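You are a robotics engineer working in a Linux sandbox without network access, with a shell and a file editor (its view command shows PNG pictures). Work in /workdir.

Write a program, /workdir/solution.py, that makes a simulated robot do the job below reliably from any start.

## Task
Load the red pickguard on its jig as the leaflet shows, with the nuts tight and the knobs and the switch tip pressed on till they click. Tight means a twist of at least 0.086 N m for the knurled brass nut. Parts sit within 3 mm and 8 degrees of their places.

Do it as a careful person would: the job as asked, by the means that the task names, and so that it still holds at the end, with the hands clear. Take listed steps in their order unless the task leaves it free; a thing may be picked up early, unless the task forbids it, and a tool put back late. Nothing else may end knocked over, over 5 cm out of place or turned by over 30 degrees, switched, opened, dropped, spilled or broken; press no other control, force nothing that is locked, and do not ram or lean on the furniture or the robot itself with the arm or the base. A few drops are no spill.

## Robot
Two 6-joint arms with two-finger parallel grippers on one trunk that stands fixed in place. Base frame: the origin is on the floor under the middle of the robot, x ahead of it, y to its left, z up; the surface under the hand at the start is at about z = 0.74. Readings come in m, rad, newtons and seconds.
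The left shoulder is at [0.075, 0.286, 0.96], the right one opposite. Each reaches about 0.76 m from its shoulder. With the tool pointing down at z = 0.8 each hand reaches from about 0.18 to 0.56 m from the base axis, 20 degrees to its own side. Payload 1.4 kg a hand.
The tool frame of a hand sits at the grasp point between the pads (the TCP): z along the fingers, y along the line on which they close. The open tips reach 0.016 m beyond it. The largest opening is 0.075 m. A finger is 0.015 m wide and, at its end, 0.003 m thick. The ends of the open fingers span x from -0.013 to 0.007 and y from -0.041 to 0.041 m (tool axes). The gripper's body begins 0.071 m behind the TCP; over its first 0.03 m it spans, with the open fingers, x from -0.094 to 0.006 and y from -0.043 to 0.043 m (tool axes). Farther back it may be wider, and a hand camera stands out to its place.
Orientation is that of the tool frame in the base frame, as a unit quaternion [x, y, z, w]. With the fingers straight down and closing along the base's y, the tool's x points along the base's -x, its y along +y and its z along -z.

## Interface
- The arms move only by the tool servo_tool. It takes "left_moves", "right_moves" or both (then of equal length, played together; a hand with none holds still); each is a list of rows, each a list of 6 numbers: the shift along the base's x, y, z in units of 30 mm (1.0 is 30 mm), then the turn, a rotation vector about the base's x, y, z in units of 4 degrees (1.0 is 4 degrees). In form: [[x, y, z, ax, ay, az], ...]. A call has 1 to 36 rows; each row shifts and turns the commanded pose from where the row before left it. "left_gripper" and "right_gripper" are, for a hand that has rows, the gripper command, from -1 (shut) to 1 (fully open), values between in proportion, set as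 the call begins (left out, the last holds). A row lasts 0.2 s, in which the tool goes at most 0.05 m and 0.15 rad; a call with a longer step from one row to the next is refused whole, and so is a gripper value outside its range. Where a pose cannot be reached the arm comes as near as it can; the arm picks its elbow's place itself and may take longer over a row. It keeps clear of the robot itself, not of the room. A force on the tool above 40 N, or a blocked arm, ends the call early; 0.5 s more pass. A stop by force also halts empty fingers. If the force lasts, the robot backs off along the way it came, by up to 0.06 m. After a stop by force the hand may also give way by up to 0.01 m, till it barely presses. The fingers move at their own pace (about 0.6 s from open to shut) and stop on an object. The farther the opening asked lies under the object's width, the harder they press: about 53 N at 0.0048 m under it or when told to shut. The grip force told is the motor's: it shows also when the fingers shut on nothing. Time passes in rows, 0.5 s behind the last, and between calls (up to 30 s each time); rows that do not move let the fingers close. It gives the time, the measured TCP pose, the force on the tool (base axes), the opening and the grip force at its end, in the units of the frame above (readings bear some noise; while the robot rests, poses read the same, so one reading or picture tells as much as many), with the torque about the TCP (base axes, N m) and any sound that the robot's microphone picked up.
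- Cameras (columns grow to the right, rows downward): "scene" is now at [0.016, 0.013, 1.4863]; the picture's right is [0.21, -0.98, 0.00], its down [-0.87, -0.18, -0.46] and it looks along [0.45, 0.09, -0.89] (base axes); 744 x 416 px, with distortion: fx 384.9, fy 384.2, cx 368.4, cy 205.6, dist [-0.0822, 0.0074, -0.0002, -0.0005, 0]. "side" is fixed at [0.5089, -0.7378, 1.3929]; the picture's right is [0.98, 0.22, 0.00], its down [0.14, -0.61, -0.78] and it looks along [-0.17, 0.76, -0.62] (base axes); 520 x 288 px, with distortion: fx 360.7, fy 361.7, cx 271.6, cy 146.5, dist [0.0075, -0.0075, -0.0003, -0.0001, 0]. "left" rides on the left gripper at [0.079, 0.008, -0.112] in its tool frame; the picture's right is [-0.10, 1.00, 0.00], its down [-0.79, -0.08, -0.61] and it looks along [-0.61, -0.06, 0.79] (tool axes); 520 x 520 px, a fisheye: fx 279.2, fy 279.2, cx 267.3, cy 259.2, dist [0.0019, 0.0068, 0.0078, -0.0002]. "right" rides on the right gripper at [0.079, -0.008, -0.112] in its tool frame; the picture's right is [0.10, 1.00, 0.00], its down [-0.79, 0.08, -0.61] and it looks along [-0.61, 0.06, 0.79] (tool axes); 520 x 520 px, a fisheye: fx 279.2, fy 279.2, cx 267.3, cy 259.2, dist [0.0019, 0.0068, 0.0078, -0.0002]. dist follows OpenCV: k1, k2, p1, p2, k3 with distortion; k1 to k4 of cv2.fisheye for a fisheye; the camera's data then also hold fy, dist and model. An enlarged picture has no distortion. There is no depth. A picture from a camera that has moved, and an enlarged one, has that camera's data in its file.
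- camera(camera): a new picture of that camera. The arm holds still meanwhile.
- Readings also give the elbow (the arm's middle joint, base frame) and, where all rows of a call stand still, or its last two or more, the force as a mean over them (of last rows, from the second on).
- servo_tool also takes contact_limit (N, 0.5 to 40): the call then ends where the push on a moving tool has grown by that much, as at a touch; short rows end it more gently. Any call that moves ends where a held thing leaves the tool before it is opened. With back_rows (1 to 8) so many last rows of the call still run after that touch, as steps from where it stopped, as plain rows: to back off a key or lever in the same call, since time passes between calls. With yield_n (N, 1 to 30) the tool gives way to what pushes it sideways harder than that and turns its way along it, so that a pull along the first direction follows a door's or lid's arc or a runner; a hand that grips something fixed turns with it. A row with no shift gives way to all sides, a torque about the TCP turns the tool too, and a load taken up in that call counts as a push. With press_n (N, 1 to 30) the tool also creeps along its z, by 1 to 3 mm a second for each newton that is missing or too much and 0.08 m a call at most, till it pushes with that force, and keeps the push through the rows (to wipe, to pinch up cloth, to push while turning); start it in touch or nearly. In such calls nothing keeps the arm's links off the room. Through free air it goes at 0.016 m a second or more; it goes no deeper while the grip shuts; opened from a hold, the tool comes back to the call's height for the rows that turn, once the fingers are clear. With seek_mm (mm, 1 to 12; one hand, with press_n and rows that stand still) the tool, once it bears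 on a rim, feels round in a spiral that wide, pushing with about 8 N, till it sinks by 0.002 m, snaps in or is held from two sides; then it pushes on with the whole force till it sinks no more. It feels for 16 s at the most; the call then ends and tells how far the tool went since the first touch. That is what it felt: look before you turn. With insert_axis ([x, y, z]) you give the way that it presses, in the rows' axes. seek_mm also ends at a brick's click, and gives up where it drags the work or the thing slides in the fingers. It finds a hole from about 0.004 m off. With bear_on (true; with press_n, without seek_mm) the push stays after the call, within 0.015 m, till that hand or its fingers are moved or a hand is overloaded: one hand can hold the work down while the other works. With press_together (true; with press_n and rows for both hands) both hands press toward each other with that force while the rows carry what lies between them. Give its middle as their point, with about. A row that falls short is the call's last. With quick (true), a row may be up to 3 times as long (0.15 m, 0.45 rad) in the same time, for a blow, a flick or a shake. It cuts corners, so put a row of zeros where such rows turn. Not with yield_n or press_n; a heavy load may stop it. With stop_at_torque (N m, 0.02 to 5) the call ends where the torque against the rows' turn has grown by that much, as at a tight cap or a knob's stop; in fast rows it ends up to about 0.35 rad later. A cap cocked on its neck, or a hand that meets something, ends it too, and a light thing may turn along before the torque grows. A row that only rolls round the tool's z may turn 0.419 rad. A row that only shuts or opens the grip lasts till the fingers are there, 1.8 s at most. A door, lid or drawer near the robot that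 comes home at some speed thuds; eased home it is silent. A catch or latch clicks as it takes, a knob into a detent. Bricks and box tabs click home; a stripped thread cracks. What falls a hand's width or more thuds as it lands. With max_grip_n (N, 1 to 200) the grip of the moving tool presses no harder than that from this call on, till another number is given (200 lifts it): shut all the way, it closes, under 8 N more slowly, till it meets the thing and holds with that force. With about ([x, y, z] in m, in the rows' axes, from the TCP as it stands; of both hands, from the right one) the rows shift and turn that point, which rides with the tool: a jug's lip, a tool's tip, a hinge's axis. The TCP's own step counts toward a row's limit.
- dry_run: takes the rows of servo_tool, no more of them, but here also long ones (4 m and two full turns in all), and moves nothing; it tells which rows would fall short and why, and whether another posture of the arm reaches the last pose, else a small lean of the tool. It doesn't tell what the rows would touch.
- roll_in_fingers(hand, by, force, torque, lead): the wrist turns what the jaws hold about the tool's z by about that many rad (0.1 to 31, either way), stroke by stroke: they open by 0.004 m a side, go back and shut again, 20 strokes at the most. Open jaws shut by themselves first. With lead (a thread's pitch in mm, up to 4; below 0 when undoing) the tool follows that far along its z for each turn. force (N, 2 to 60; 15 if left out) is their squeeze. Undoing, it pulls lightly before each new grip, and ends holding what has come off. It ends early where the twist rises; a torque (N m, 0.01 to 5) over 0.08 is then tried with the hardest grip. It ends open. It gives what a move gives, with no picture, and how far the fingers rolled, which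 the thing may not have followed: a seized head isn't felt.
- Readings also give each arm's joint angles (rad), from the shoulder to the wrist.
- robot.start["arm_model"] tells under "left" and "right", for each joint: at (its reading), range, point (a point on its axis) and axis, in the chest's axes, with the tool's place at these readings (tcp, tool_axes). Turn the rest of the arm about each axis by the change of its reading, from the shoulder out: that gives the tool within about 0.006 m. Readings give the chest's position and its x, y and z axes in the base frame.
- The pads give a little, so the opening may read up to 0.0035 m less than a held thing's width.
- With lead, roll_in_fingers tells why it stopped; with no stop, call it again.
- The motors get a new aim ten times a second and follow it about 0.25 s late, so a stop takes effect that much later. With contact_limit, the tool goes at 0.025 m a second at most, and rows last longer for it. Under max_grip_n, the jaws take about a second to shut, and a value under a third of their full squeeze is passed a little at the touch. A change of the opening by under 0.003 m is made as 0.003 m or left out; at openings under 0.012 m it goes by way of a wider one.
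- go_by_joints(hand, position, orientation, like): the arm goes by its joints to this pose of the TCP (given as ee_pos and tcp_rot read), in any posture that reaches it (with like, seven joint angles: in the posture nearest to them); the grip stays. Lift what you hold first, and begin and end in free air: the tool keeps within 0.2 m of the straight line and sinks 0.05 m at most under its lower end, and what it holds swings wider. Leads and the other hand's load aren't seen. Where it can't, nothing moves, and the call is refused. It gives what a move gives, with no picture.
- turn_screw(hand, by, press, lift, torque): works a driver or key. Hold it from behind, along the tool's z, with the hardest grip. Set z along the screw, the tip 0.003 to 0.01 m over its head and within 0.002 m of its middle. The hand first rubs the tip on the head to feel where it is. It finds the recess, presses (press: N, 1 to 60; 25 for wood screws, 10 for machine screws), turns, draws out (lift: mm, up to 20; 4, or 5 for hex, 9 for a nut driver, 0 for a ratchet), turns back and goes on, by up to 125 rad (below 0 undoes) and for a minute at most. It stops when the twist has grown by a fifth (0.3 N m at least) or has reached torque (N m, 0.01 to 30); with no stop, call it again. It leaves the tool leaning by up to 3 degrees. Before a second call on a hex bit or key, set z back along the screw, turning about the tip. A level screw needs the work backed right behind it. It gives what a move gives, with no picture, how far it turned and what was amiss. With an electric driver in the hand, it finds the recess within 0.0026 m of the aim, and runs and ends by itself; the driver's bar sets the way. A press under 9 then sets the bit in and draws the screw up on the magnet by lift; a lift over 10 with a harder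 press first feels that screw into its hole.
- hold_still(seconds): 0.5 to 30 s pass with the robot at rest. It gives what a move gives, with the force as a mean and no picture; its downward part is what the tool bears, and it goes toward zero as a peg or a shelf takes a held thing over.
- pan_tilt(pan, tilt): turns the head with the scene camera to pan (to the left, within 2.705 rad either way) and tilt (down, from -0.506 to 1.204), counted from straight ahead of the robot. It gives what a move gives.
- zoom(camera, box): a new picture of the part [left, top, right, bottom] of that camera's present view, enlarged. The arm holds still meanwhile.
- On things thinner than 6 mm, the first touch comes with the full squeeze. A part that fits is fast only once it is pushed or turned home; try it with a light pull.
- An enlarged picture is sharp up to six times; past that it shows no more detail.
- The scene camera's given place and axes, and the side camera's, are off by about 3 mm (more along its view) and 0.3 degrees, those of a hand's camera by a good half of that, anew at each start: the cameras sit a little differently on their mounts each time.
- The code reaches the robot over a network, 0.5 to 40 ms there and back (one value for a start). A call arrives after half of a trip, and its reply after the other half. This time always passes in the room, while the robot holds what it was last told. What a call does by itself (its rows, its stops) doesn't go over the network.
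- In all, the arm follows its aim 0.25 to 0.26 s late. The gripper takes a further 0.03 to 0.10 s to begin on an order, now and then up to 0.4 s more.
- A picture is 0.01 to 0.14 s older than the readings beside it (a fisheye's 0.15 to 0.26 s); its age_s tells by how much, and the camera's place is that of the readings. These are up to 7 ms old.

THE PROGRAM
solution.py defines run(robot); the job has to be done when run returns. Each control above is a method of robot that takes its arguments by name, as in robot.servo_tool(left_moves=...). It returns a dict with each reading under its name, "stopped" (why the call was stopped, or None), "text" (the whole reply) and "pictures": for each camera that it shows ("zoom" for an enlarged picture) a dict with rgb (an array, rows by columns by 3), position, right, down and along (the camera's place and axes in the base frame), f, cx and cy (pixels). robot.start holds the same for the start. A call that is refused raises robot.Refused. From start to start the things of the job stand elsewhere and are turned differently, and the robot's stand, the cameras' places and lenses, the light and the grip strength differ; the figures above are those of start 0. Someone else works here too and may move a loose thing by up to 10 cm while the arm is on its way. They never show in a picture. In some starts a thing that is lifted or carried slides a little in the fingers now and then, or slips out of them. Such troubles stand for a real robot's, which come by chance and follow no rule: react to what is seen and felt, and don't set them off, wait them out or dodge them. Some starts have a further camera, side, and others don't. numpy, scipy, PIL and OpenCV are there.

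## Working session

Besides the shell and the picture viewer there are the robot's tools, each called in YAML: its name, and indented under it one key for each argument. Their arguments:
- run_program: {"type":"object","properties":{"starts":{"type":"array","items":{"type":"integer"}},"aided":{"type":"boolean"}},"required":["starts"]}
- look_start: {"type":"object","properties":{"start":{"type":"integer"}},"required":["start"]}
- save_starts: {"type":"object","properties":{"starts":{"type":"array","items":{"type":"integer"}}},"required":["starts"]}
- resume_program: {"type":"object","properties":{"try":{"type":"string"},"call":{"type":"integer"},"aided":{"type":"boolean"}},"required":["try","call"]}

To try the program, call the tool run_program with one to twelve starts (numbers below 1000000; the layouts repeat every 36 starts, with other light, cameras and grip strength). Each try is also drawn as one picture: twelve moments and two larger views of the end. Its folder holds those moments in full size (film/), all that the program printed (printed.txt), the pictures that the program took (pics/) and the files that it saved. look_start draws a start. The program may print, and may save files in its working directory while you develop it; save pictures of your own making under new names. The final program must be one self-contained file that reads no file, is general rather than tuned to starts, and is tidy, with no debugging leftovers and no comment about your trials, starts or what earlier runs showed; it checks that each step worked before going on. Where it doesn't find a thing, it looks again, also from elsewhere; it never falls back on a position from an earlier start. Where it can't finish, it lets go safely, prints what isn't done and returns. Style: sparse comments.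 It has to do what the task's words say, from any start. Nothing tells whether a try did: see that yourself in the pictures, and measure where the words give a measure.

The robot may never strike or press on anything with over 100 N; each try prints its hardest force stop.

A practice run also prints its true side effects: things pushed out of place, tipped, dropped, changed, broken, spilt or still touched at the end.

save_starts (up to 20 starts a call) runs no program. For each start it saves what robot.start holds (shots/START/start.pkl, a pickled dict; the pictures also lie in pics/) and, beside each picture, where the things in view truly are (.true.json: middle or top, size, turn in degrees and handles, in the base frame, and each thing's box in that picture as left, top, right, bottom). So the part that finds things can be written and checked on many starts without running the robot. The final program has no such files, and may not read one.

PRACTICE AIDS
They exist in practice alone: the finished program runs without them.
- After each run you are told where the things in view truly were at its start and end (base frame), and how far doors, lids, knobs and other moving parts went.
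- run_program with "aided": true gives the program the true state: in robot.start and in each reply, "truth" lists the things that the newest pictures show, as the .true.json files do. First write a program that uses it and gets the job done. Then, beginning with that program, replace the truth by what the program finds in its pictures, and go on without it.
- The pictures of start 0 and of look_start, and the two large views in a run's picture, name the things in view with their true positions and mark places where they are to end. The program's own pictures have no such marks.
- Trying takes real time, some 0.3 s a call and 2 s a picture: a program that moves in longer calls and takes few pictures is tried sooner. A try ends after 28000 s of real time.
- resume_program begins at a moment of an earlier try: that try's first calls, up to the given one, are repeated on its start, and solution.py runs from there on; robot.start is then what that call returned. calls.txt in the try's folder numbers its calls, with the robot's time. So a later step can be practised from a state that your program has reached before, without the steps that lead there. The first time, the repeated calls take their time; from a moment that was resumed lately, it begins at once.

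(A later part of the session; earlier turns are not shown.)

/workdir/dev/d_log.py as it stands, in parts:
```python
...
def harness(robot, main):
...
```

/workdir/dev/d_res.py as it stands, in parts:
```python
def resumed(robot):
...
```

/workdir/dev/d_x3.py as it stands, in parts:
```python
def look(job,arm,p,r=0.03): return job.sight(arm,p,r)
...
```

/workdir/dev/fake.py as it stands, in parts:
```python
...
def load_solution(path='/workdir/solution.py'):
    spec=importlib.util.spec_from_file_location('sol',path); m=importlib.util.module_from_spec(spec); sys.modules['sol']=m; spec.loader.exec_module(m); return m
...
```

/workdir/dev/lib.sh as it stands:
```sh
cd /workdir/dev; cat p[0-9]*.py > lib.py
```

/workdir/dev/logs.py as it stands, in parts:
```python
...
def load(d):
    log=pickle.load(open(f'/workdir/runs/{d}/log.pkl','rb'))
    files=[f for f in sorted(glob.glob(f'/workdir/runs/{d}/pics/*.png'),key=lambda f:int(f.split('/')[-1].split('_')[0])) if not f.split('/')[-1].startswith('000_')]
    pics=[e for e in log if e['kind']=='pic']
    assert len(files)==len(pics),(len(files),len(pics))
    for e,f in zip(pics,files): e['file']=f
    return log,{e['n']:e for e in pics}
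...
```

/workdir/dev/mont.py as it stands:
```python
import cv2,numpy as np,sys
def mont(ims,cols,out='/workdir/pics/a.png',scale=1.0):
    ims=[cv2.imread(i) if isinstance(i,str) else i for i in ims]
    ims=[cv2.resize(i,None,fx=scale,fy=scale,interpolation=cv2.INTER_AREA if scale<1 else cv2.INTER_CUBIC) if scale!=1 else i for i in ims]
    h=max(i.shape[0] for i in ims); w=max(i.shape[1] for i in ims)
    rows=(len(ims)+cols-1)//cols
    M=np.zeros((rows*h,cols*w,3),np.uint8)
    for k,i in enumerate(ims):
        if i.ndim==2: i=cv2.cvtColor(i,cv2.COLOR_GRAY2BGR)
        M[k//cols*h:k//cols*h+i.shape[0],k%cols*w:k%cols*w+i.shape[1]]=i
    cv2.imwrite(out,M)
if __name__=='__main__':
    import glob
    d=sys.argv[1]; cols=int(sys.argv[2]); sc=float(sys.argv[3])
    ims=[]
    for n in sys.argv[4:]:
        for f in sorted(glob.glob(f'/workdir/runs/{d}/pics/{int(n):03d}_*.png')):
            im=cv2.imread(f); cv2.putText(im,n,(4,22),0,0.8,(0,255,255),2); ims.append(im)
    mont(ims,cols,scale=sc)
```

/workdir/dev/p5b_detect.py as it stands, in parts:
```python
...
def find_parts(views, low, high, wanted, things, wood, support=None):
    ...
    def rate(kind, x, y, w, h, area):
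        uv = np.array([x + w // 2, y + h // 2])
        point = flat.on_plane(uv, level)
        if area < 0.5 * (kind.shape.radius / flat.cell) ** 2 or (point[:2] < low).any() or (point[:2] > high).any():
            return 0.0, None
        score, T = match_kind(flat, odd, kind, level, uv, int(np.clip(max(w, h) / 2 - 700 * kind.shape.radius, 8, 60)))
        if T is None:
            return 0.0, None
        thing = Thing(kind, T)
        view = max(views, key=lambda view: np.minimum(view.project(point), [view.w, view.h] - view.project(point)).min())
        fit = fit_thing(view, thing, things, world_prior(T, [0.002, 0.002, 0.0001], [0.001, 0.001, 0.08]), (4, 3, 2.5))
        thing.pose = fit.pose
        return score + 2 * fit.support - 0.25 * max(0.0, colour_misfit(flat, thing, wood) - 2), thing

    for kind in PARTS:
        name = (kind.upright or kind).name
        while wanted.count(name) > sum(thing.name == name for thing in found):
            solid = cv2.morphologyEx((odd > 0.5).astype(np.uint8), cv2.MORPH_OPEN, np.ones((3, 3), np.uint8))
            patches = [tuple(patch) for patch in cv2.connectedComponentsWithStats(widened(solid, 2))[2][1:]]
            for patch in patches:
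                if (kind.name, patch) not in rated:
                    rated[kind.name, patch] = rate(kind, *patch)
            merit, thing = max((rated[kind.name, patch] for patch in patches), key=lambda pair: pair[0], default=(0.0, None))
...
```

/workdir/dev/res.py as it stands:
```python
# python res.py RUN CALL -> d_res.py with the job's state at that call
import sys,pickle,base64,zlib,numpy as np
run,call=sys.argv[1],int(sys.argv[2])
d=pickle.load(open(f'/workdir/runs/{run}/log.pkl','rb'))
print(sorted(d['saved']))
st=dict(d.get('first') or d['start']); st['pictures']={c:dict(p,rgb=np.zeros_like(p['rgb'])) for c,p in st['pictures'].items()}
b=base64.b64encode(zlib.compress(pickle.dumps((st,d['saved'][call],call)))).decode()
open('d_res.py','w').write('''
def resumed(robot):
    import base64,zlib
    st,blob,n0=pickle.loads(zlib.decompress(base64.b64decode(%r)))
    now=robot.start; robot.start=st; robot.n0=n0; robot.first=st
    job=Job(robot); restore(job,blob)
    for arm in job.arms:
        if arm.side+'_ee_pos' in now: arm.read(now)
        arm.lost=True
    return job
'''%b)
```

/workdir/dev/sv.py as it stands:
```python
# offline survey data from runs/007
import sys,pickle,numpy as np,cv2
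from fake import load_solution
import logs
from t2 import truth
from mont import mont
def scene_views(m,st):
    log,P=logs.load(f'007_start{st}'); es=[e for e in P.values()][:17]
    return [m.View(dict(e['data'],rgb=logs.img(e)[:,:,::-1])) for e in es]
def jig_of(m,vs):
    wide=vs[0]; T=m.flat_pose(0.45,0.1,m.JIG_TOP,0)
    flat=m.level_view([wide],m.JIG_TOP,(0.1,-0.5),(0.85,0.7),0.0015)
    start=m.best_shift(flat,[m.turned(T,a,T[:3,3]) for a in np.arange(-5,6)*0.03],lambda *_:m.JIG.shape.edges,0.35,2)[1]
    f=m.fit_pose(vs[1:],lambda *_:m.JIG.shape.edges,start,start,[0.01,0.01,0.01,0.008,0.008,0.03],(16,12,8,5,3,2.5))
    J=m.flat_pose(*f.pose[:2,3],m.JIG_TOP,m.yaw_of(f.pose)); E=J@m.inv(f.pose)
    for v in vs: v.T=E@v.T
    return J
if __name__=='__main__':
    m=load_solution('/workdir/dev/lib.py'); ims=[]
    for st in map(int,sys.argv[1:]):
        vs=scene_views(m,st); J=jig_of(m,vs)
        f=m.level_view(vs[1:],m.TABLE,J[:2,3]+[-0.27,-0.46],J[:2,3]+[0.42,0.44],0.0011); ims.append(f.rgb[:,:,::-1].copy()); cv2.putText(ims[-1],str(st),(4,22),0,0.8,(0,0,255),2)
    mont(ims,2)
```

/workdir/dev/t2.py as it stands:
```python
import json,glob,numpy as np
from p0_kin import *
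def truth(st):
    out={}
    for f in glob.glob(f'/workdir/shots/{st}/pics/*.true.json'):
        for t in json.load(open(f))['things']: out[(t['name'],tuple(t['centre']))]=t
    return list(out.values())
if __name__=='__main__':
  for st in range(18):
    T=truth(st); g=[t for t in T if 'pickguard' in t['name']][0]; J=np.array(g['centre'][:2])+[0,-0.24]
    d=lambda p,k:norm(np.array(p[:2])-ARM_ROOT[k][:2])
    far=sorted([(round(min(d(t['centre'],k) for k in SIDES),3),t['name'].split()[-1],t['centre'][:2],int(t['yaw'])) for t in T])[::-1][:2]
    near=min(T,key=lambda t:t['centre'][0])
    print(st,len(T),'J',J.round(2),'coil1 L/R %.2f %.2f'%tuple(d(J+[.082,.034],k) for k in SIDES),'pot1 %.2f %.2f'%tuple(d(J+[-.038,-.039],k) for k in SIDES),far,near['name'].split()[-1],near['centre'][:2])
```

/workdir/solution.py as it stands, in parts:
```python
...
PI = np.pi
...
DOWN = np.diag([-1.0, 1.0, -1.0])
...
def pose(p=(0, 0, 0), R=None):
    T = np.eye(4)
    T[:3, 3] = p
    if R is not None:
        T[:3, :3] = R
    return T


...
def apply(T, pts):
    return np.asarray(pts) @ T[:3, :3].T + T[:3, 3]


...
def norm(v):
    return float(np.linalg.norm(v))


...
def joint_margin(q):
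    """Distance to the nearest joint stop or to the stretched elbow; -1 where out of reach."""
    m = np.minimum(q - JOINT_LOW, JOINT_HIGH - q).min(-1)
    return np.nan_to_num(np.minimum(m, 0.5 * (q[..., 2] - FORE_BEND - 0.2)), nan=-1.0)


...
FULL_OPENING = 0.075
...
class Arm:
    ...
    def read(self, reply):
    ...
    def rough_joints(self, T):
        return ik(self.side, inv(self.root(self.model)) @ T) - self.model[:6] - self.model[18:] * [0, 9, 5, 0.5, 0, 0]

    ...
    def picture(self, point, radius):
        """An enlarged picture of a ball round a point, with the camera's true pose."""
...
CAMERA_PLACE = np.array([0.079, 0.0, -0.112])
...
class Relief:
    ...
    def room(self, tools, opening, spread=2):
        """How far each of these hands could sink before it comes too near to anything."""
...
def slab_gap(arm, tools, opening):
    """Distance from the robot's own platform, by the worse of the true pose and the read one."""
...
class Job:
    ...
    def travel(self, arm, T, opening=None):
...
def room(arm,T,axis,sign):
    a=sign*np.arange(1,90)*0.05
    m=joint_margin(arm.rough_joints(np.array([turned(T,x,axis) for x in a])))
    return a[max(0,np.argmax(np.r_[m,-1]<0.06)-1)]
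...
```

View /workdir/pics/a.png

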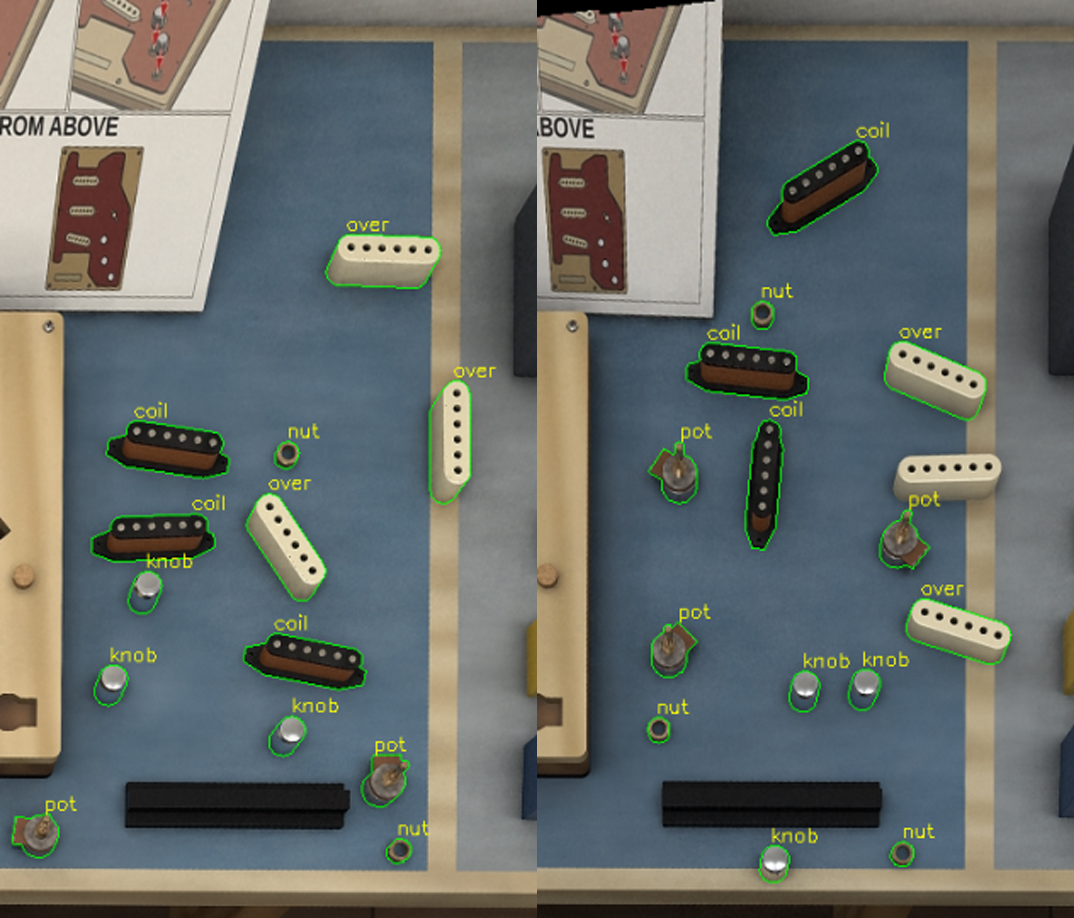

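```bash
cd /workdir/dev; sed -i 's/    for kind in PARTS:/    for kind in PARTS * 2:/; s/max(w, h) \/ 2 - 700 \* kind.shape.radius, 8, 60/max(w, h) \/ 2 - 500 * kind.shape.radius, 8, 60/' p5b_detect.py; bash lib.sh; python t20.py 17 0; python - <<'E'
import pickle
d=pickle.load(open('/workdir/runs/026_start10/log.pkl','rb'))
for n,k,r in d['log']:
    if 'snap' in r.get('text',''): print({a:b for a,b in r.items() if not a.startswith(('left','right','chest','head ','text'))})
import glob,collections
C=collections.Counter()
for f in glob.glob('/workdir/runs/01[6-9]*/log.pkl')+glob.glob('/workdir/runs/02*/log.pkl'):
    for n,k,r in pickle.load(open(f,'rb'))['log']:
        for a in r:
            if not a.startswith(('left_','right_','chest','head ','text','pictures','time')) and r[a]: C[(a[:50],str(r[a])[:60] if a in('heard','stopped') else '')]+=1
print(C)
E
grep -n "STEP\|FAILED\|PICK" ../runs/017_start6/trace.txt | cut -c1-120 | head -30
```

```text
17 17 11s [-1.59  1.02 -0.04] [1.69 1.1  2.7 ] oil4.0 oil4.0 oil3.8 ver3.8 ver3.8 ver3.6 tch2.9 pot3.2 pot3.1 pot3.0 nob3.0 nob3.0 nob2.8 nut3.9 nut3.8 nut3.8 tip3.0
0 14 10s [-1.56  1.64  0.04] [0.97 0.62 0.58] oil4.0 oil3.9 oil3.6 ver3.9 ver3.8 ver3.7 pot3.1 pot2.9 nob3.1 nob2.9 nob2.9 nut3.7 nut3.0 tip3.2
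{'stopped': None, 'time': 1038.9, 'heard': 'snap', 'pictures': {}}
Counter({("left joints allow a turn about the tool's z of", ''): 1222, ("right joints allow a turn about the tool's z of", ''): 1215, ('stops so far', ''): 197, ('fingers rolled', ''): 3, ('strokes', ''): 3, ('left hand out of reach, approached as far as the a', ''): 2, ('right hand out of reach, approached as far as the ', ''): 2, ('stopped', 'stopped in row 7 (left hand): the force on the tool passed i'): 1, ('stopped in row 7 (left hand)', ''): 1, ('stopped', 'stopped in row 7 (right hand): the held thing left the tool;'): 1, ('stopped in row 7 (right hand)', ''): 1, ('stopped', 'stopped in row 24 (left hand): the held thing left the tool;'): 1, ('stopped in row 24 (left hand)', ''): 1, ('stopped', 'stopped in row 3 (right hand): the arm was blocked (arm near'): 1, ('stopped in row 3 (right hand)', ''): 1, ('stopped', 'stopped in row 8 (left hand): the held thing left the tool; '): 1, ('stopped in row 8 (left hand)', ''): 1, ('heard', 'snap'): 1})
39:48 124 STEP coil (82, 34, 90)
40:48 124 PICK coil left [459.9, -121.0, 740.0] w 65.8 lean 32 final
72:99 185 STEP coil (22, 34, 90)
73:99 185 PICK coil right [537.9, -105.0, 740.0] w 14.8 lean 32 final
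101:130 228 STEP coil (-38, 34, 80)
102:130 228 PICK coil right [570.9, -225.0, 740.0] w 65.8 lean 32 final
134:162 263 STEP cover (82, 34, 90)
135:162 263 PICK cover left [313.9, -289.0, 740.0] w 18.2 lean 42 final
165:193 315 STEP cover (22, 34, 90)
166:193 315 PICK cover right [486.9, -245.0, 740.0] w 18.2 lean 32 final
204:236 366 STEP cover (-38, 34, 80)
205:236 366 PICK cover right [622.9, -239.0, 740.0] w 70.0 lean 32 final
286:437 522 FAILED the cover does not go in
290:445 540 PICK cover right [305.9, -267.0, 740.0] w 18.2 lean 22 final
367:671 711 FAILED the cover does not go in
371:679 729 PICK cover right [317.9, -266.0, 740.0] w 18.2 lean 22 final
448:896 895 FAILED the cover does not go in
```

```bash
cd /workdir/dev; sed -n 205,250p ../runs/017_start6/trace.txt | cut -c1-210; python fake.py 017_start6 3 620 239 244 249 252 255 447
```

```text
236 366 PICK cover right [622.9, -239.0, 740.0] w 70.0 lean 32 final
238 373    fit see_loose sup 0.76 n 184 [-3.5, -0.9, 2.9] [-0.0, 0.1, -0.1]
239 374    move (1) [-1.7, -1.3, -3.6] [0.0, 0.6, 0.1]
242 376    settle (3) err 0.5 at [-0.0, -0.5, 0.6] [0.4, 0.1, 0.2]
244 376    fit see_loose sup 0.75 n 184 [-1.0, 0.0, 0.4] [-0.0, 0.0, 0.1]
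250 381    settle (6) err 0.6 at [0.4, -0.4, -1.1] [1.2, 0.6, 0.5]
251 382    move (1) [0.5, 0.4, -0.2] [-0.2, 0.1, -0.2]
252 383    move (1) [1.0, 0.8, 0.8] [0.2, -0.2, -0.0]
253 384    settle (1) err 0.8 at [-0.2, -0.8, 0.8] [-0.2, 0.1, -0.3]
254 385    grip (1) 68.8
255 387    move (1) [-0.3, -0.1, -0.4] [-0.1, 0.3, -0.0]
256 387    fit see_held sup 0.66 n 166 [-0.3, 0.4, -0.3] [0.0, 0.0, -0.3]
258 395    move (1) [-0.4, -0.4, 1.8] [-0.2, 0.1, 0.0]
259 395    fit fit_mounted sup 0.47 n 544 [1.7, -0.2, -0.4] [0.0, -0.1, -0.1]
259 395    fit see_held sup 0.65 n 166 [-0.4, 0.2, -0.1] [0.0, 0.5, -0.0]
259 395    fit refit sup 0.65 n 139 [-0.0, 0.0, 0.0] [-0.0, -0.0, 0.1]
259 395    sight (1) part-point [-2.7, -0.1, 11.2] 0.0
262 398    settle (3) err 0.8 at [0.5, 1.6, 3.0] [-0.1, -0.5, 0.2]
264 398    fit fit_mounted sup 0.34 n 533 [-0.9, 0.5, 0.5] [0.0, -0.0, 0.1]
264 398    fit see_held sup 0.63 n 167 [-0.2, -0.1, 0.3] [-0.0, 0.2, -0.1]
264 398    fit refit sup 0.80 n 44 [1.8, -0.3, 0.0] [0.0, 0.0, 0.1]
264 398    sight (2) part-point [1.1, 1.0, 2.8] -0.2
267 401    settle (3) err 0.4 at [-0.1, 0.6, 1.7] [-0.3, -0.5, 0.1]
279 410    feel False -0.1,0.2,0.7 0.3,0.7,0.6 0.6,0.7,0.6 0.4,0.5,0.4 0.5,0.8,1.0 0.4,0.7,0.7 0.4,0.7,0.9 0.4,0.7,0.9 0.5,0.9,1.1 0.5,0.7,0.9 0.3,0.5,0.7 0.4,0.5,0.8 [-1.1, -0.1, 0.1]
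280 410    move (1) [-0.1, -2.8, -1.1] [-0.1, 0.2, -0.2]
282 412    settle (2) err 0.5 at [0.1, 0.6, 2.7] [0.9, 0.2, -0.0]
284 413    fit fit_mounted sup 0.38 n 525 [0.3, -0.0, -0.2] [-0.0, -0.1, -0.0]
284 413    fit see_held sup 0.61 n 168 [-0.2, 0.1, -0.1] [-0.0, 0.1, -0.1]
284 413    fit refit sup 0.80 n 43 [0.1, 0.0, 0.0] [0.0, 0.0, -0.1]
284 413    sight (2) part-point [-0.7, 0.4, 2.7] -0.1
292 419    settle (8) err 0.7 at [1.0, 0.9, 2.1] [1.0, -0.3, -0.0]
304 428    feel False -0.6,-0.3,0.9 -0.6,-0.4,1.0 -0.3,-0.7,0.9 -0.1,-0.4,0.5 1.3,1.4,1.5 0.8,1.1,0.8 0.8,1.1,0.4 0.9,1.2,0.7 0.5,0.7,0.7 0.5,0.6,0.5 0.3,0.4,0.3 0.6,0.6,0.9 [-0.4, 0.8, 0.1]
305 429    move (1) [-0.5, -1.0, -1.6] [-0.2, 0.3, 0.0]
306 429    settle (1) err 0.7 at [-0.1, 0.6, 3.1] [0.2, 0.2, 0.1]
308 430    fit fit_mounted sup 0.38 n 523 [-0.6, 0.7, 0.9] [0.1, -0.0, 0.0]
308 430    fit see_held sup 0.61 n 168 [0.1, 0.0, 0.1] [-0.0, 0.0, -0.1]
308 430    fit refit sup 0.79 n 43 [0.1, -0.1, 0.0] [-0.0, 0.0, 0.1]
308 430    sight (2) part-point [0.5, -0.0, 2.3] -0.1
313 434    settle (5) err 0.4 at [0.1, 0.6, 2.2] [0.4, 0.6, -0.1]
325 442    feel False -0.3,-0.1,0.3 -0.4,-0.3,-0.3 -0.3,-0.1,-0.3 0.1,0.6,0.3 0.2,0.7,0.1 0.2,0.6,0.0 0.2,0.6,0.0 0.1,0.4,-0.2 0.2,0.6,0.4 0.1,0.4,0.2 0.1,0.5,0.2 0.4,0.9,0.3 [-0.7, 1.3, -0.0]
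326 443    move (1) [-1.7, -2.9, -1.6] [-0.5, 0.4, -0.1]
327 444    settle (1) err 0.7 at [0.8, 1.4, 2.6] [0.6, -0.2, -0.1]
329 445    fit fit_mounted sup 0.40 n 520 [0.2, -0.9, -0.4] [-0.1, 0.0, 0.0]
329 445    fit see_held sup 0.60 n 167 [0.0, -0.0, 0.1] [-0.0, 0.1, 0.0]
329 445    fit refit sup 0.79 n 45 [0.1, 0.1, 0.0] [0.0, 0.0, -0.0]
329 445    sight (2) part-point [0.7, 2.2, 3.4] -0.0
```

View /workdir/pics/a.png

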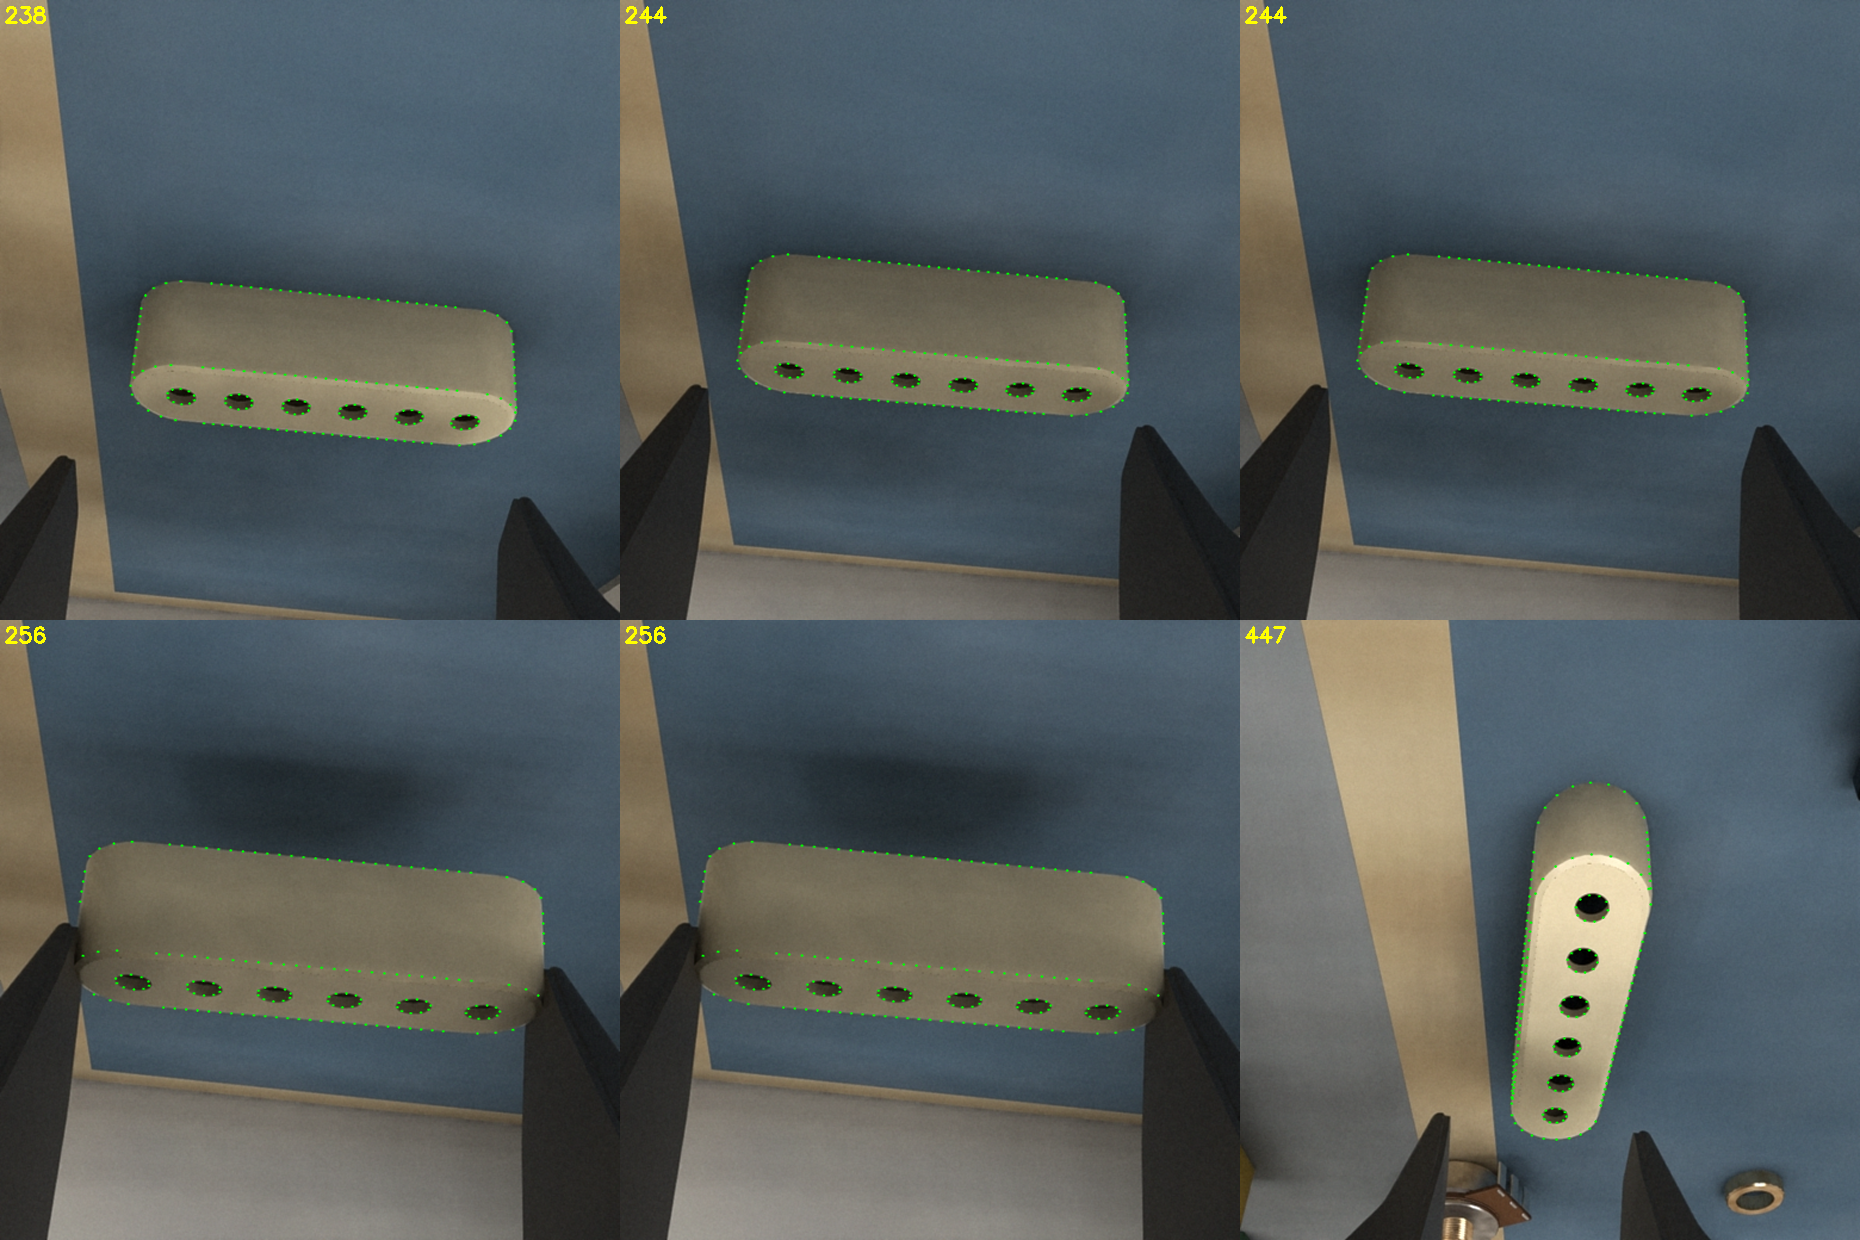

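```bash
cd /workdir/dev; cat ba_part.py; cat x5.py
```

```text
import sys
from logs import *
from mont import mont
from t2 import truth
np.set_printoptions(precision=2,suppress=True,linewidth=200)
def poles(p): return (np.arange(6)-2.5)*p
def coil(hl=42,hw=10.5,hs=27,he=4,z1=2.4,wl=64,ww=13,z2=15.5,tl=66,tw=15,z3=17.8,z4=18.6,pr=2.5,pp=10.4,hx=38,hr=1.3):
    return Shape([prism(tapered(hl,hw,hs,he),0,z1),prism(stadium(wl,ww),z1,z2),prism(stadium(tl,tw),z2,z3)],[mark(ring(pr,10,(x,0)),z4,1) for x in poles(pp)])
def cover(L=70,W=19,z1=17.2,c=0.8,z2=18,pr=2.6,pp=10.4):
    return Shape([loft((stadium(L,W),0),(stadium(L,W),z1),(stadium(L-2*c,W-2*c),z2))],[mark(ring(pr,10,(x,0)),z2,-1) for x in poles(pp)]+[mark(stadium(L-c,W-c),(z1+z2)/2,1)[:0]])
def cover(L=70,W=19,z2=17.7,pr=2.6,pp=10.4,z3=18):
    return Shape([prism(stadium(L,W),0,z2)],[mark(ring(pr,10,(x,0)),z3,-1) for x in poles(pp)])
def pot(r=12,z1=9,z2=10.4,z3=12,r3=11.8,tx=18,tw=9,br=4.7,z4=21.5,sr=3,z5=35.3,sr2=2.2,z6=36):
    return Shape([lathe((r,0),(r,z2)),lathe((r3,z2),(r3,z3)),prism(rectangle(6,tx,-tw,tw),z1,z2),lathe((br,z3),(br,z4),n=16),lathe((sr,z4),(sr,z5),(sr2,z6),n=12)])
def nut(r=7.5,z1=4.3,r2=6.8,z2=5,hr=4.9,z0=0.6,r0=6.9):
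    return Shape([lathe((r0,0),(r,z0),(r,z1),(r2,z2))],[mark(ring(hr,16),z2,-1)])
def knob(r=9.5,z1=16.5,r2=8.3,z2=18,r3=4,z3=18.9):
    return Shape([lathe((r,0),(r,z1),(r2,z2),(r3,z3))],[mark(ring(r,28),z1,0)])
def switch(z0=5,gl=40,gw=12,z1=20,sl=39,sw=11,z2=29,pl=50,pw=12,z3=30.2,bl=6,bw=3,z4=37,r=1.4,z5=45,z6=46):
    return Shape([prism(box(gl,gw),z0,z1),prism(box(sl,sw),z1,z2),prism(box(pl,pw),z2,z3),prism(box(bl,bw),z3,z4),lathe((r,z4),(r,z5),(0.5,z6),n=10)])
def tip(r=5.5,z1=11.5,r2=4.3,z2=13.6,r3=2,z3=14.6,hr=2.2):
    return Shape([lathe((r,0),(r,z1),(r2,z2),(r3,z3),n=20)],[mark(ring(hr,10),0,-1,face=(0,0,-1))],step=1.5)
def vis(sh,v,T): return sh.edges[sh.shown(apply(inv(T),v.T[:3,3]))]
def search(sh,v,Ts,cell=4,span=45):
    best=(0,)
    for N in Ts:
        sc=cv2.GaussianBlur(shift_scores(v,N,vis(sh,v,N),cell,span),(0,0),0.7); i,j=np.unravel_index(sc.argmax(),sc.shape)
        if sc[i,j]>best[0]:
            u=v.project(N[:3,3]); a=unit(np.r_[(u-v.c)/v.f,1]); b=unit(np.r_[(u+np.array([j-span,i-span])*cell-v.c)/v.f,1])
            best=(sc[i,j],v.T@pose(R=rot(np.cross(a,b)))@inv(v.T)@N)
    return best[1]
def ba(fn,views,Ts,fixed,iters=5,sig=(.03,.03,.03,.06,.06,.5)):
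    import inspect
    G={k:p.default for k,p in inspect.signature(fn).parameters.items()}; keys=list(G); g0=np.array([G[k] for k in keys],float); g=g0.copy(); P=list(Ts); Ts=list(Ts)
    for it in range(iters):
        sh=fn(*g); dS=[fn(*(g+d*1e-3)).edges[:,:3] for d in np.eye(len(g))]; H=np.eye(len(g))*2.0
        for k in fixed: H[keys.index(k),keys.index(k)]=1e6
        b=H@(g0-g); res=[]
        for n,v in enumerate(views):
            f=fit_pose([v],lambda v,T:vis(sh,v,T),Ts[n],P[n],sig,(16,12,8,6) if it==0 else (6,4) if it<3 else (3,3)); T=Ts[n]=f.pose
            k=sh.shown(apply(inv(T),v.T[:3,3])); S=sh.edges[k]; C=inv(v.T)@T; uv,nr=image_edges(v,C,S)
            off,st=find_edges(v,uv,nr,S[:,6],[10,7,5,3,3,3,3,3][it]); st=st*v.inside(uv,4)
            Jp=[((v.pixels(apply(C@nudge(d),S[:,:3]))-uv)*nr).sum(1)/1e-5 for d in np.eye(6)*1e-5]
            Jg=[((v.pixels(apply(C,s[k]))-uv)*nr).sum(1)/1e-3 for s in dS]
            w=st/(1+(off/[5,3,2,1,1,1,1,1][it])**2); A=np.column_stack([off]+Jp+Jg)*w[:,None]; res+=list(abs(off))
            A=np.vstack([A,np.c_[np.zeros(6),np.diag(2/np.array(sig)),np.zeros((6,len(g)))]])
            Q=np.linalg.qr(A[:,1:7])[0]; A=A-Q@(Q.T@A); H+=A[:,7:].T@A[:,7:]; b+=A[:,7:].T@A[:,0]
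        g=g+np.linalg.solve(H,b)
    sd=np.sqrt(np.diag(np.linalg.inv(H)))
    print(fn.__name__,'med',round(np.median(res),2),', '.join(f'{k}={x:.2f}'+('?' if s>0.3 else '') for k,x,s in zip(keys,g,sd)))
    return fn(*g),Ts
def crop(v,T,sh,size=330):
    S=vis(sh,v,T); u=v.project(apply(T,S[:,:3])); c=(u.min(0)+u.max(0))/2; h=(u.max(0)-u.min(0)).max()/2+12; k=size/2/h
    M=np.array([[k,0,size/2-k*c[0]],[0,k,size/2-k*c[1]]]); im=cv2.warpAffine(v.rgb[:,:,::-1],M,(size,size),flags=cv2.INTER_CUBIC)
    for p in u@M[:,:2].T+M[:,2]: cv2.circle(im,(int(p[0]*16),int(p[1]*16)),14,(0,255,0),-1,cv2.LINE_AA,4)
    return im
if __name__=='__main__':
    log,P=load('006_start6'); log,Q=load('009_start15'); ims=[]
    jobs=[(coil,[P[n] for n in (6,9,12)],(0.46,-0.121),[29],['hl']),(cover,[P[n] for n in (16,19,22)],(0.314,-0.289),[105],['L']),(pot,[P[n] for n in (26,29,32)],(0.384,-0.293),[117,-63,27,-153],['r']),
      (nut,[P[n] for n in (36,39,42)],(0.384,-0.215),[0],['r']),(knob,[P[n] for n in (46,49,52)],(0.418,-0.232),[0],['r']),(switch,[Q[n] for n in (4,7,10,13,16,19)],(0.345,0.292),None,['pl']),(tip,[Q[n] for n in (22,25,28,31,34,37)],(0.327,0.207),range(0,360,15),['r'])]
    for fn,es,xy,yaws,fixed in jobs:
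        if len(sys.argv)>1 and fn.__name__ not in sys.argv: continue
        if yaws is None: yaws=[t['yaw'] for t in truth(15) if 'switch' in t['name']]
        sh=fn(); vs=[view(e) for e in es]; rest=pose((0,0,0.0055),rot_y(PI/2))@pose((0,0,-0.007)) if fn is tip else np.eye(4)
        Ts=[search(sh,v,[flat_pose(*xy,0.74+dz,np.radians(a+da))@rest for a in yaws for da in ((-5,0,5) if len(yaws)<5 else (0,)) for dz in (-0.01,0,0.01,0.02)],span=30 if fn in(nut,knob) else 40) for v in vs]
        sh,Ts=ba(fn,vs,Ts,fixed,6,(.03,.03,.03,.06,.06,.06 if fn in (nut,knob) else 0.2) if fn is not tip else (.02,.02,.02,.2,.06,.06))
        ims+=[crop(v,T,sh,310) for v,T in zip(vs,Ts)]
    mont(ims,6)
PARK={'left':np.array([1.9,0.2,1.55,1.39,0,0]),'right':np.array([-1.9,0.2,1.55,1.39,0,0])}
def run(robot):
    g=Rig(robot)
    tr={t['name'].split()[-1]:np.array(t['centre']) for t in robot.start['truth']}
    g.play({'right':g.jpath('right',PARK['right'])})
    k='left'
    def look(c,az,yaw,ly,h,half=45):
        R=rot_z(az+yaw)@rot_y(ly)@DOWN
        T=pose(c-R[:,2]*h+[0,0,0.03]+R[:,0]*0.015,R)
        if g.go(k,T):
            v=View(g.pic(k)); u=v.project(c); g.pic(k,[u[0]-half,u[1]-half,u[0]+half,u[1]+half]); print(g.n,c)
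    for c in (np.array([0.345,0.292,0.765]),np.array([0.327,0.207,0.745])):
        az=np.arctan2(*(c-ARM_ROOT[k])[[1,0]])
        for yaw,ly in ((0,0),(0.2,-0.6),(1.0,-0.6),(-0.9,-0.6),(-1.6,-0.4),(1.6,-0.4)): look(c,az,yaw,ly,0.045,55)
    T=pose((0.42,0.1,0.83),rot_z(-0.4)@rot_y(-0.3)@DOWN)
    g.go(k,shifted(g.cmd[k],[0,0,0.05])); g.go(k,T)
    for gr in (-1,-0.5):
        g.play({k:[T]*4},left_gripper=gr); g.pic(k,[210,170,330,290]); print('fingers',g.n)
    q0=ik(k,T); g.mark=len(g.log)
    def at(dq,pad=0): g.play({k:[fk(k,q0+np.array(d)*0.001*np.ones(6)) for d in dq]}); g.log[-1]['dq']=dq
    for d in list(range(0,24,1))+list(range(24,-24,-2))+list(range(-24,1,3)): at([d])
    for rep in range(2):
      for off in (0,2,4,1,0):
        at([off+a for a in (16,-14,12,-10,8,-6,4,0)])
    for amp in (6,8,10,12,14,16,18,-6,-8,-10,-12,-14,-16,-18): at([amp,0])
    for sg in (1,-1):
        for n in (4,8):
            for rep in range(3):
                at([sg*-20*(1-i/n) for i in range(n+1)])
    g.play({k:g.jpath(k,PARK[k])})
    k='right'; c=np.array([0.365,-0.205,0.75]); az=np.arctan2(*(c-ARM_ROOT[k])[[1,0]])
    g.play({k:g.jpath(k,np.array([0,0.2,1.55,1.2,0,0]))})
    for yaw,ly in ((0,0),(1.0,-0.6),(-1.3,-0.6)): look(c,az,yaw,ly,0.06,110)
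    g.save()
```

```bash
cd /workdir/dev; cat > d_x7.py <<'E'
def tour(job,arm,low,high,count,radius,seed):
    rng, relief = np.random.default_rng(seed), job.relief(); N=6000
    points = apply(job.jig.pose, rng.uniform(low, high, (N, 3)))
    turns = Rotation.from_euler("ZYZ", rng.uniform([-PI, 0, -PI], [PI, 0.9, PI], (N, 3))).as_matrix() @ DOWN
    tools = np.array([pose(p - R @ (CAMERA_PLACE + d * np.array([-0.45, 0, 0.89])), R) for p, R, d in zip(points, turns, rng.uniform(0.15, 0.21, N))])
    q = arm.rough_joints(tools); look = tools[:, :3, :3] @ [-0.45, 0, 0.89]
    keep = np.flatnonzero((joint_margin(q) > 0.08) & (look[:, 2] < -0.3))
    keep = keep[(relief.room(tools[keep], 0.075, 12) > 0.008) & (slab_gap(arm, tools[keep], 0.075) > 0.02)]
    chosen = [keep[0]]
    while len(chosen) < count: chosen.append(keep[np.linalg.norm(look[keep, None] - look[chosen], axis=-1).min(1).argmax()])
    here = q[chosen[0]]
    while chosen:
        i = chosen.pop(int(np.abs(q[chosen] - here).max(1).argmin())); here = q[i]
        try: job.travel(arm, tools[i], FULL_OPENING)
        except Failed: continue
        v = arm.picture(points[i], radius); SHOTS.append((v.call, v.T, v.tool, v.width, arm.side))
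SHOTS=[]
def main(robot):
    job=resumed(robot); n=len(job.mounted)
    for arm in sorted(job.arms,key=lambda a:a is not job.active):
        arm.drift=np.eye(4)
        if n<8: tour(job,arm,[-0.05,0.03,0.005],[0.03,0.04,0.01],16,0.075,1)
        else: tour(job,arm,[-0.09,-0.06,0.01],[-0.02,-0.04,0.015],14,0.07,2)
    pickle.dump((SHOTS,[(t.kind.name,t.pose) for t in job.mounted]),open('shots.pkl','wb'))
def run(robot): harness(robot,main)
E
cat > mk.sh <<'E'
#!/bin/bash
cd /workdir/dev; cat p[0-9]*.py "$@" > ../solution.py; python -c "import ast;ast.parse(open('/workdir/solution.py').read())"
E
export LC_ALL=C; ls p[0-9]*.py; git mv 2>/dev/null; mv p5b_detect.py p5_g_detect.py; ls p[0-9]*.py; python res.py 017_start10 229; ./mk.sh d_log.py d_res.py d_x7.py; python -c "
from fake import *; load_solution()"
```

```text
p0_kin.py
p1_cam.py
p2_shape.py
p3_fit.py
p4_things.py
p5_find.py
p5b_detect.py
p6_arm.py
p7_plan.py
p8_job.py
p0_kin.py
p1_cam.py
p2_shape.py
p3_fit.py
p4_things.py
p5_find.py
p5_g_detect.py
p6_arm.py
p7_plan.py
p8_job.py
[48, 76, 100, 160, 193, 229, 307, 331, 364, 393, 430, 491]
```

resume_program:
  try: "017_start10"
  call: 229

```text
start 10: the program ran to its end; ended at 521 s after 69 calls; force stops 0; side effects: none; picture: runs/027_start10/film.png
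truly, at the start (base frame, m): red pickguard middle [0.425, 0.381, 0.763], turned -80.0 degrees; bare single coil middle [0.681, -0.147, 0.749], turned 119.0 degrees; cream coil cover middle [0.349, -0.023, 0.749], turned -91.0 degrees; new potentiometer middle [0.235, 0.182, 0.758], turned -163.0 degrees; bare single coil middle [0.533, -0.027, 0.749], turned 140.0 degrees; cream coil cover middle [0.479, -0.181, 0.749], turned -115.0 degrees; new potentiometer middle [0.384, -0.244, 0.758], turned -165.0 degrees; bare single coil middle [0.42, -0.051, 0.749], turned -86.0 degrees; cream coil cover middle [0.326, -0.167, 0.749], turned 3.0 degrees; new potentiometer middle [0.361, -0.091, 0.758], turned -169.0 degrees; green blade switch middle [0.225, 0.262, 0.763], turned 119.0 degrees; knurled brass nut middle [0.23, 0.0, 0.742], turned 102.0 degrees; chrome dome knob middle [0.237, -0.245, 0.749], turned -85.0 degrees; knurled brass nut middle [0.238, -0.201, 0.742], turned 57.0 degrees; chrome dome knob middle [0.577, -0.119, 0.749], turned -116.0 degrees; knurled brass nut middle [0.312, -0.11, 0.742], turned 170.0 degrees
truly, at the end (base frame, m): red pickguard middle [0.425, 0.381, 0.763], turned -80.0 degrees; bare single coil middle [0.385, 0.169, 0.771], turned 80.0 degrees; cream coil cover middle [0.445, 0.17, 0.774], turned 90.0 degrees; new potentiometer middle [0.235, 0.182, 0.758], turned -163.0 degrees; bare single coil middle [0.445, 0.169, 0.771], turned 90.0 degrees; cream coil cover middle [0.479, -0.181, 0.749], turned -115.0 degrees; new potentiometer middle [0.384, -0.244, 0.758], turned -165.0 degrees; bare single coil middle [0.504, 0.169, 0.771], turned 90.0 degrees; cream coil cover middle [0.504, 0.169, 0.774], turned -90.0 degrees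; new potentiometer middle [0.361, -0.091, 0.758], turned -169.0 degrees; green blade switch middle [0.225, 0.262, 0.763], turned 119.0 degrees; knurled brass nut middle [0.23, 0.0, 0.742], turned 102.0 degrees; chrome dome knob middle [0.237, -0.245, 0.749], turned -85.0 degrees; knurled brass nut middle [0.238, -0.201, 0.742], turned 57.0 degrees; chrome dome knob middle [0.577, -0.119, 0.749], turned -116.0 degrees; knurled brass nut middle [0.312, -0.11, 0.742], turned 170.0 degrees
298 521 real 89 cpu 7
```

```bash
cd /workdir/dev; python res.py 017_start10 430; ./mk.sh d_log.py d_res.py d_x7.py
```

```text
[48, 76, 100, 160, 193, 229, 307, 331, 364, 393, 430, 491]
```

resume_program:
  try: "017_start10"
  call: 430

```text
start 10: the program ran to its end; ended at 767 s after 62 calls; force stops 0; side effects: none; picture: runs/028_start10/film.png
truly, at the start (base frame, m): red pickguard middle [0.425, 0.381, 0.763], turned -80.0 degrees; bare single coil middle [0.681, -0.147, 0.749], turned 119.0 degrees; cream coil cover middle [0.349, -0.023, 0.749], turned -91.0 degrees; new potentiometer middle [0.235, 0.182, 0.758], turned -163.0 degrees; bare single coil middle [0.533, -0.027, 0.749], turned 140.0 degrees; cream coil cover middle [0.479, -0.181, 0.749], turned -115.0 degrees; new potentiometer middle [0.384, -0.244, 0.758], turned -165.0 degrees; bare single coil middle [0.42, -0.051, 0.749], turned -86.0 degrees; cream coil cover middle [0.326, -0.167, 0.749], turned 3.0 degrees; new potentiometer middle [0.361, -0.091, 0.758], turned -169.0 degrees; green blade switch middle [0.225, 0.262, 0.763], turned 119.0 degrees; knurled brass nut middle [0.23, 0.0, 0.742], turned 102.0 degrees; chrome dome knob middle [0.237, -0.245, 0.749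], turned -85.0 degrees; knurled brass nut middle [0.238, -0.201, 0.742], turned 57.0 degrees; chrome dome knob middle [0.577, -0.119, 0.749], turned -116.0 degrees; knurled brass nut middle [0.312, -0.11, 0.742], turned 170.0 degrees
truly, at the end (base frame, m): red pickguard middle [0.425, 0.381, 0.763], turned -80.0 degrees; bare single coil middle [0.385, 0.17, 0.771], turned 80.0 degrees; cream coil cover middle [0.445, 0.17, 0.774], turned 90.0 degrees; new potentiometer middle [0.385, 0.093, 0.78], turned -91.0 degrees; bare single coil middle [0.445, 0.169, 0.771], turned 90.0 degrees; cream coil cover middle [0.385, 0.17, 0.774], turned -100.0 degrees; new potentiometer middle [0.305, 0.057, 0.78], turned -90.0 degrees; bare single coil middle [0.504, 0.169, 0.771], turned 90.0 degrees; cream coil cover middle [0.504, 0.169, 0.774], turned -90.0 degrees; new potentiometer middle [0.34, 0.083, 0.78], turned -92.0 degrees; green blade switch middle [0.437, 0.077, 0.769], turned 40.0 degrees; knurled brass nut middle [0.23, 0.0, 0.742], turned 102.0 degrees; chrome dome knob middle [0.237, -0.245, 0.749], turned -85.0 degrees; knurled brass nut middle [0.238, -0.201, 0.742], turned 57.0 degrees; chrome dome knob middle [0.577, -0.119, 0.749], turned -116.0 degrees; knurled brass nut middle [0.312, -0.11, 0.742], turned 170.0 degrees
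492 767 real 131 cpu 8
```

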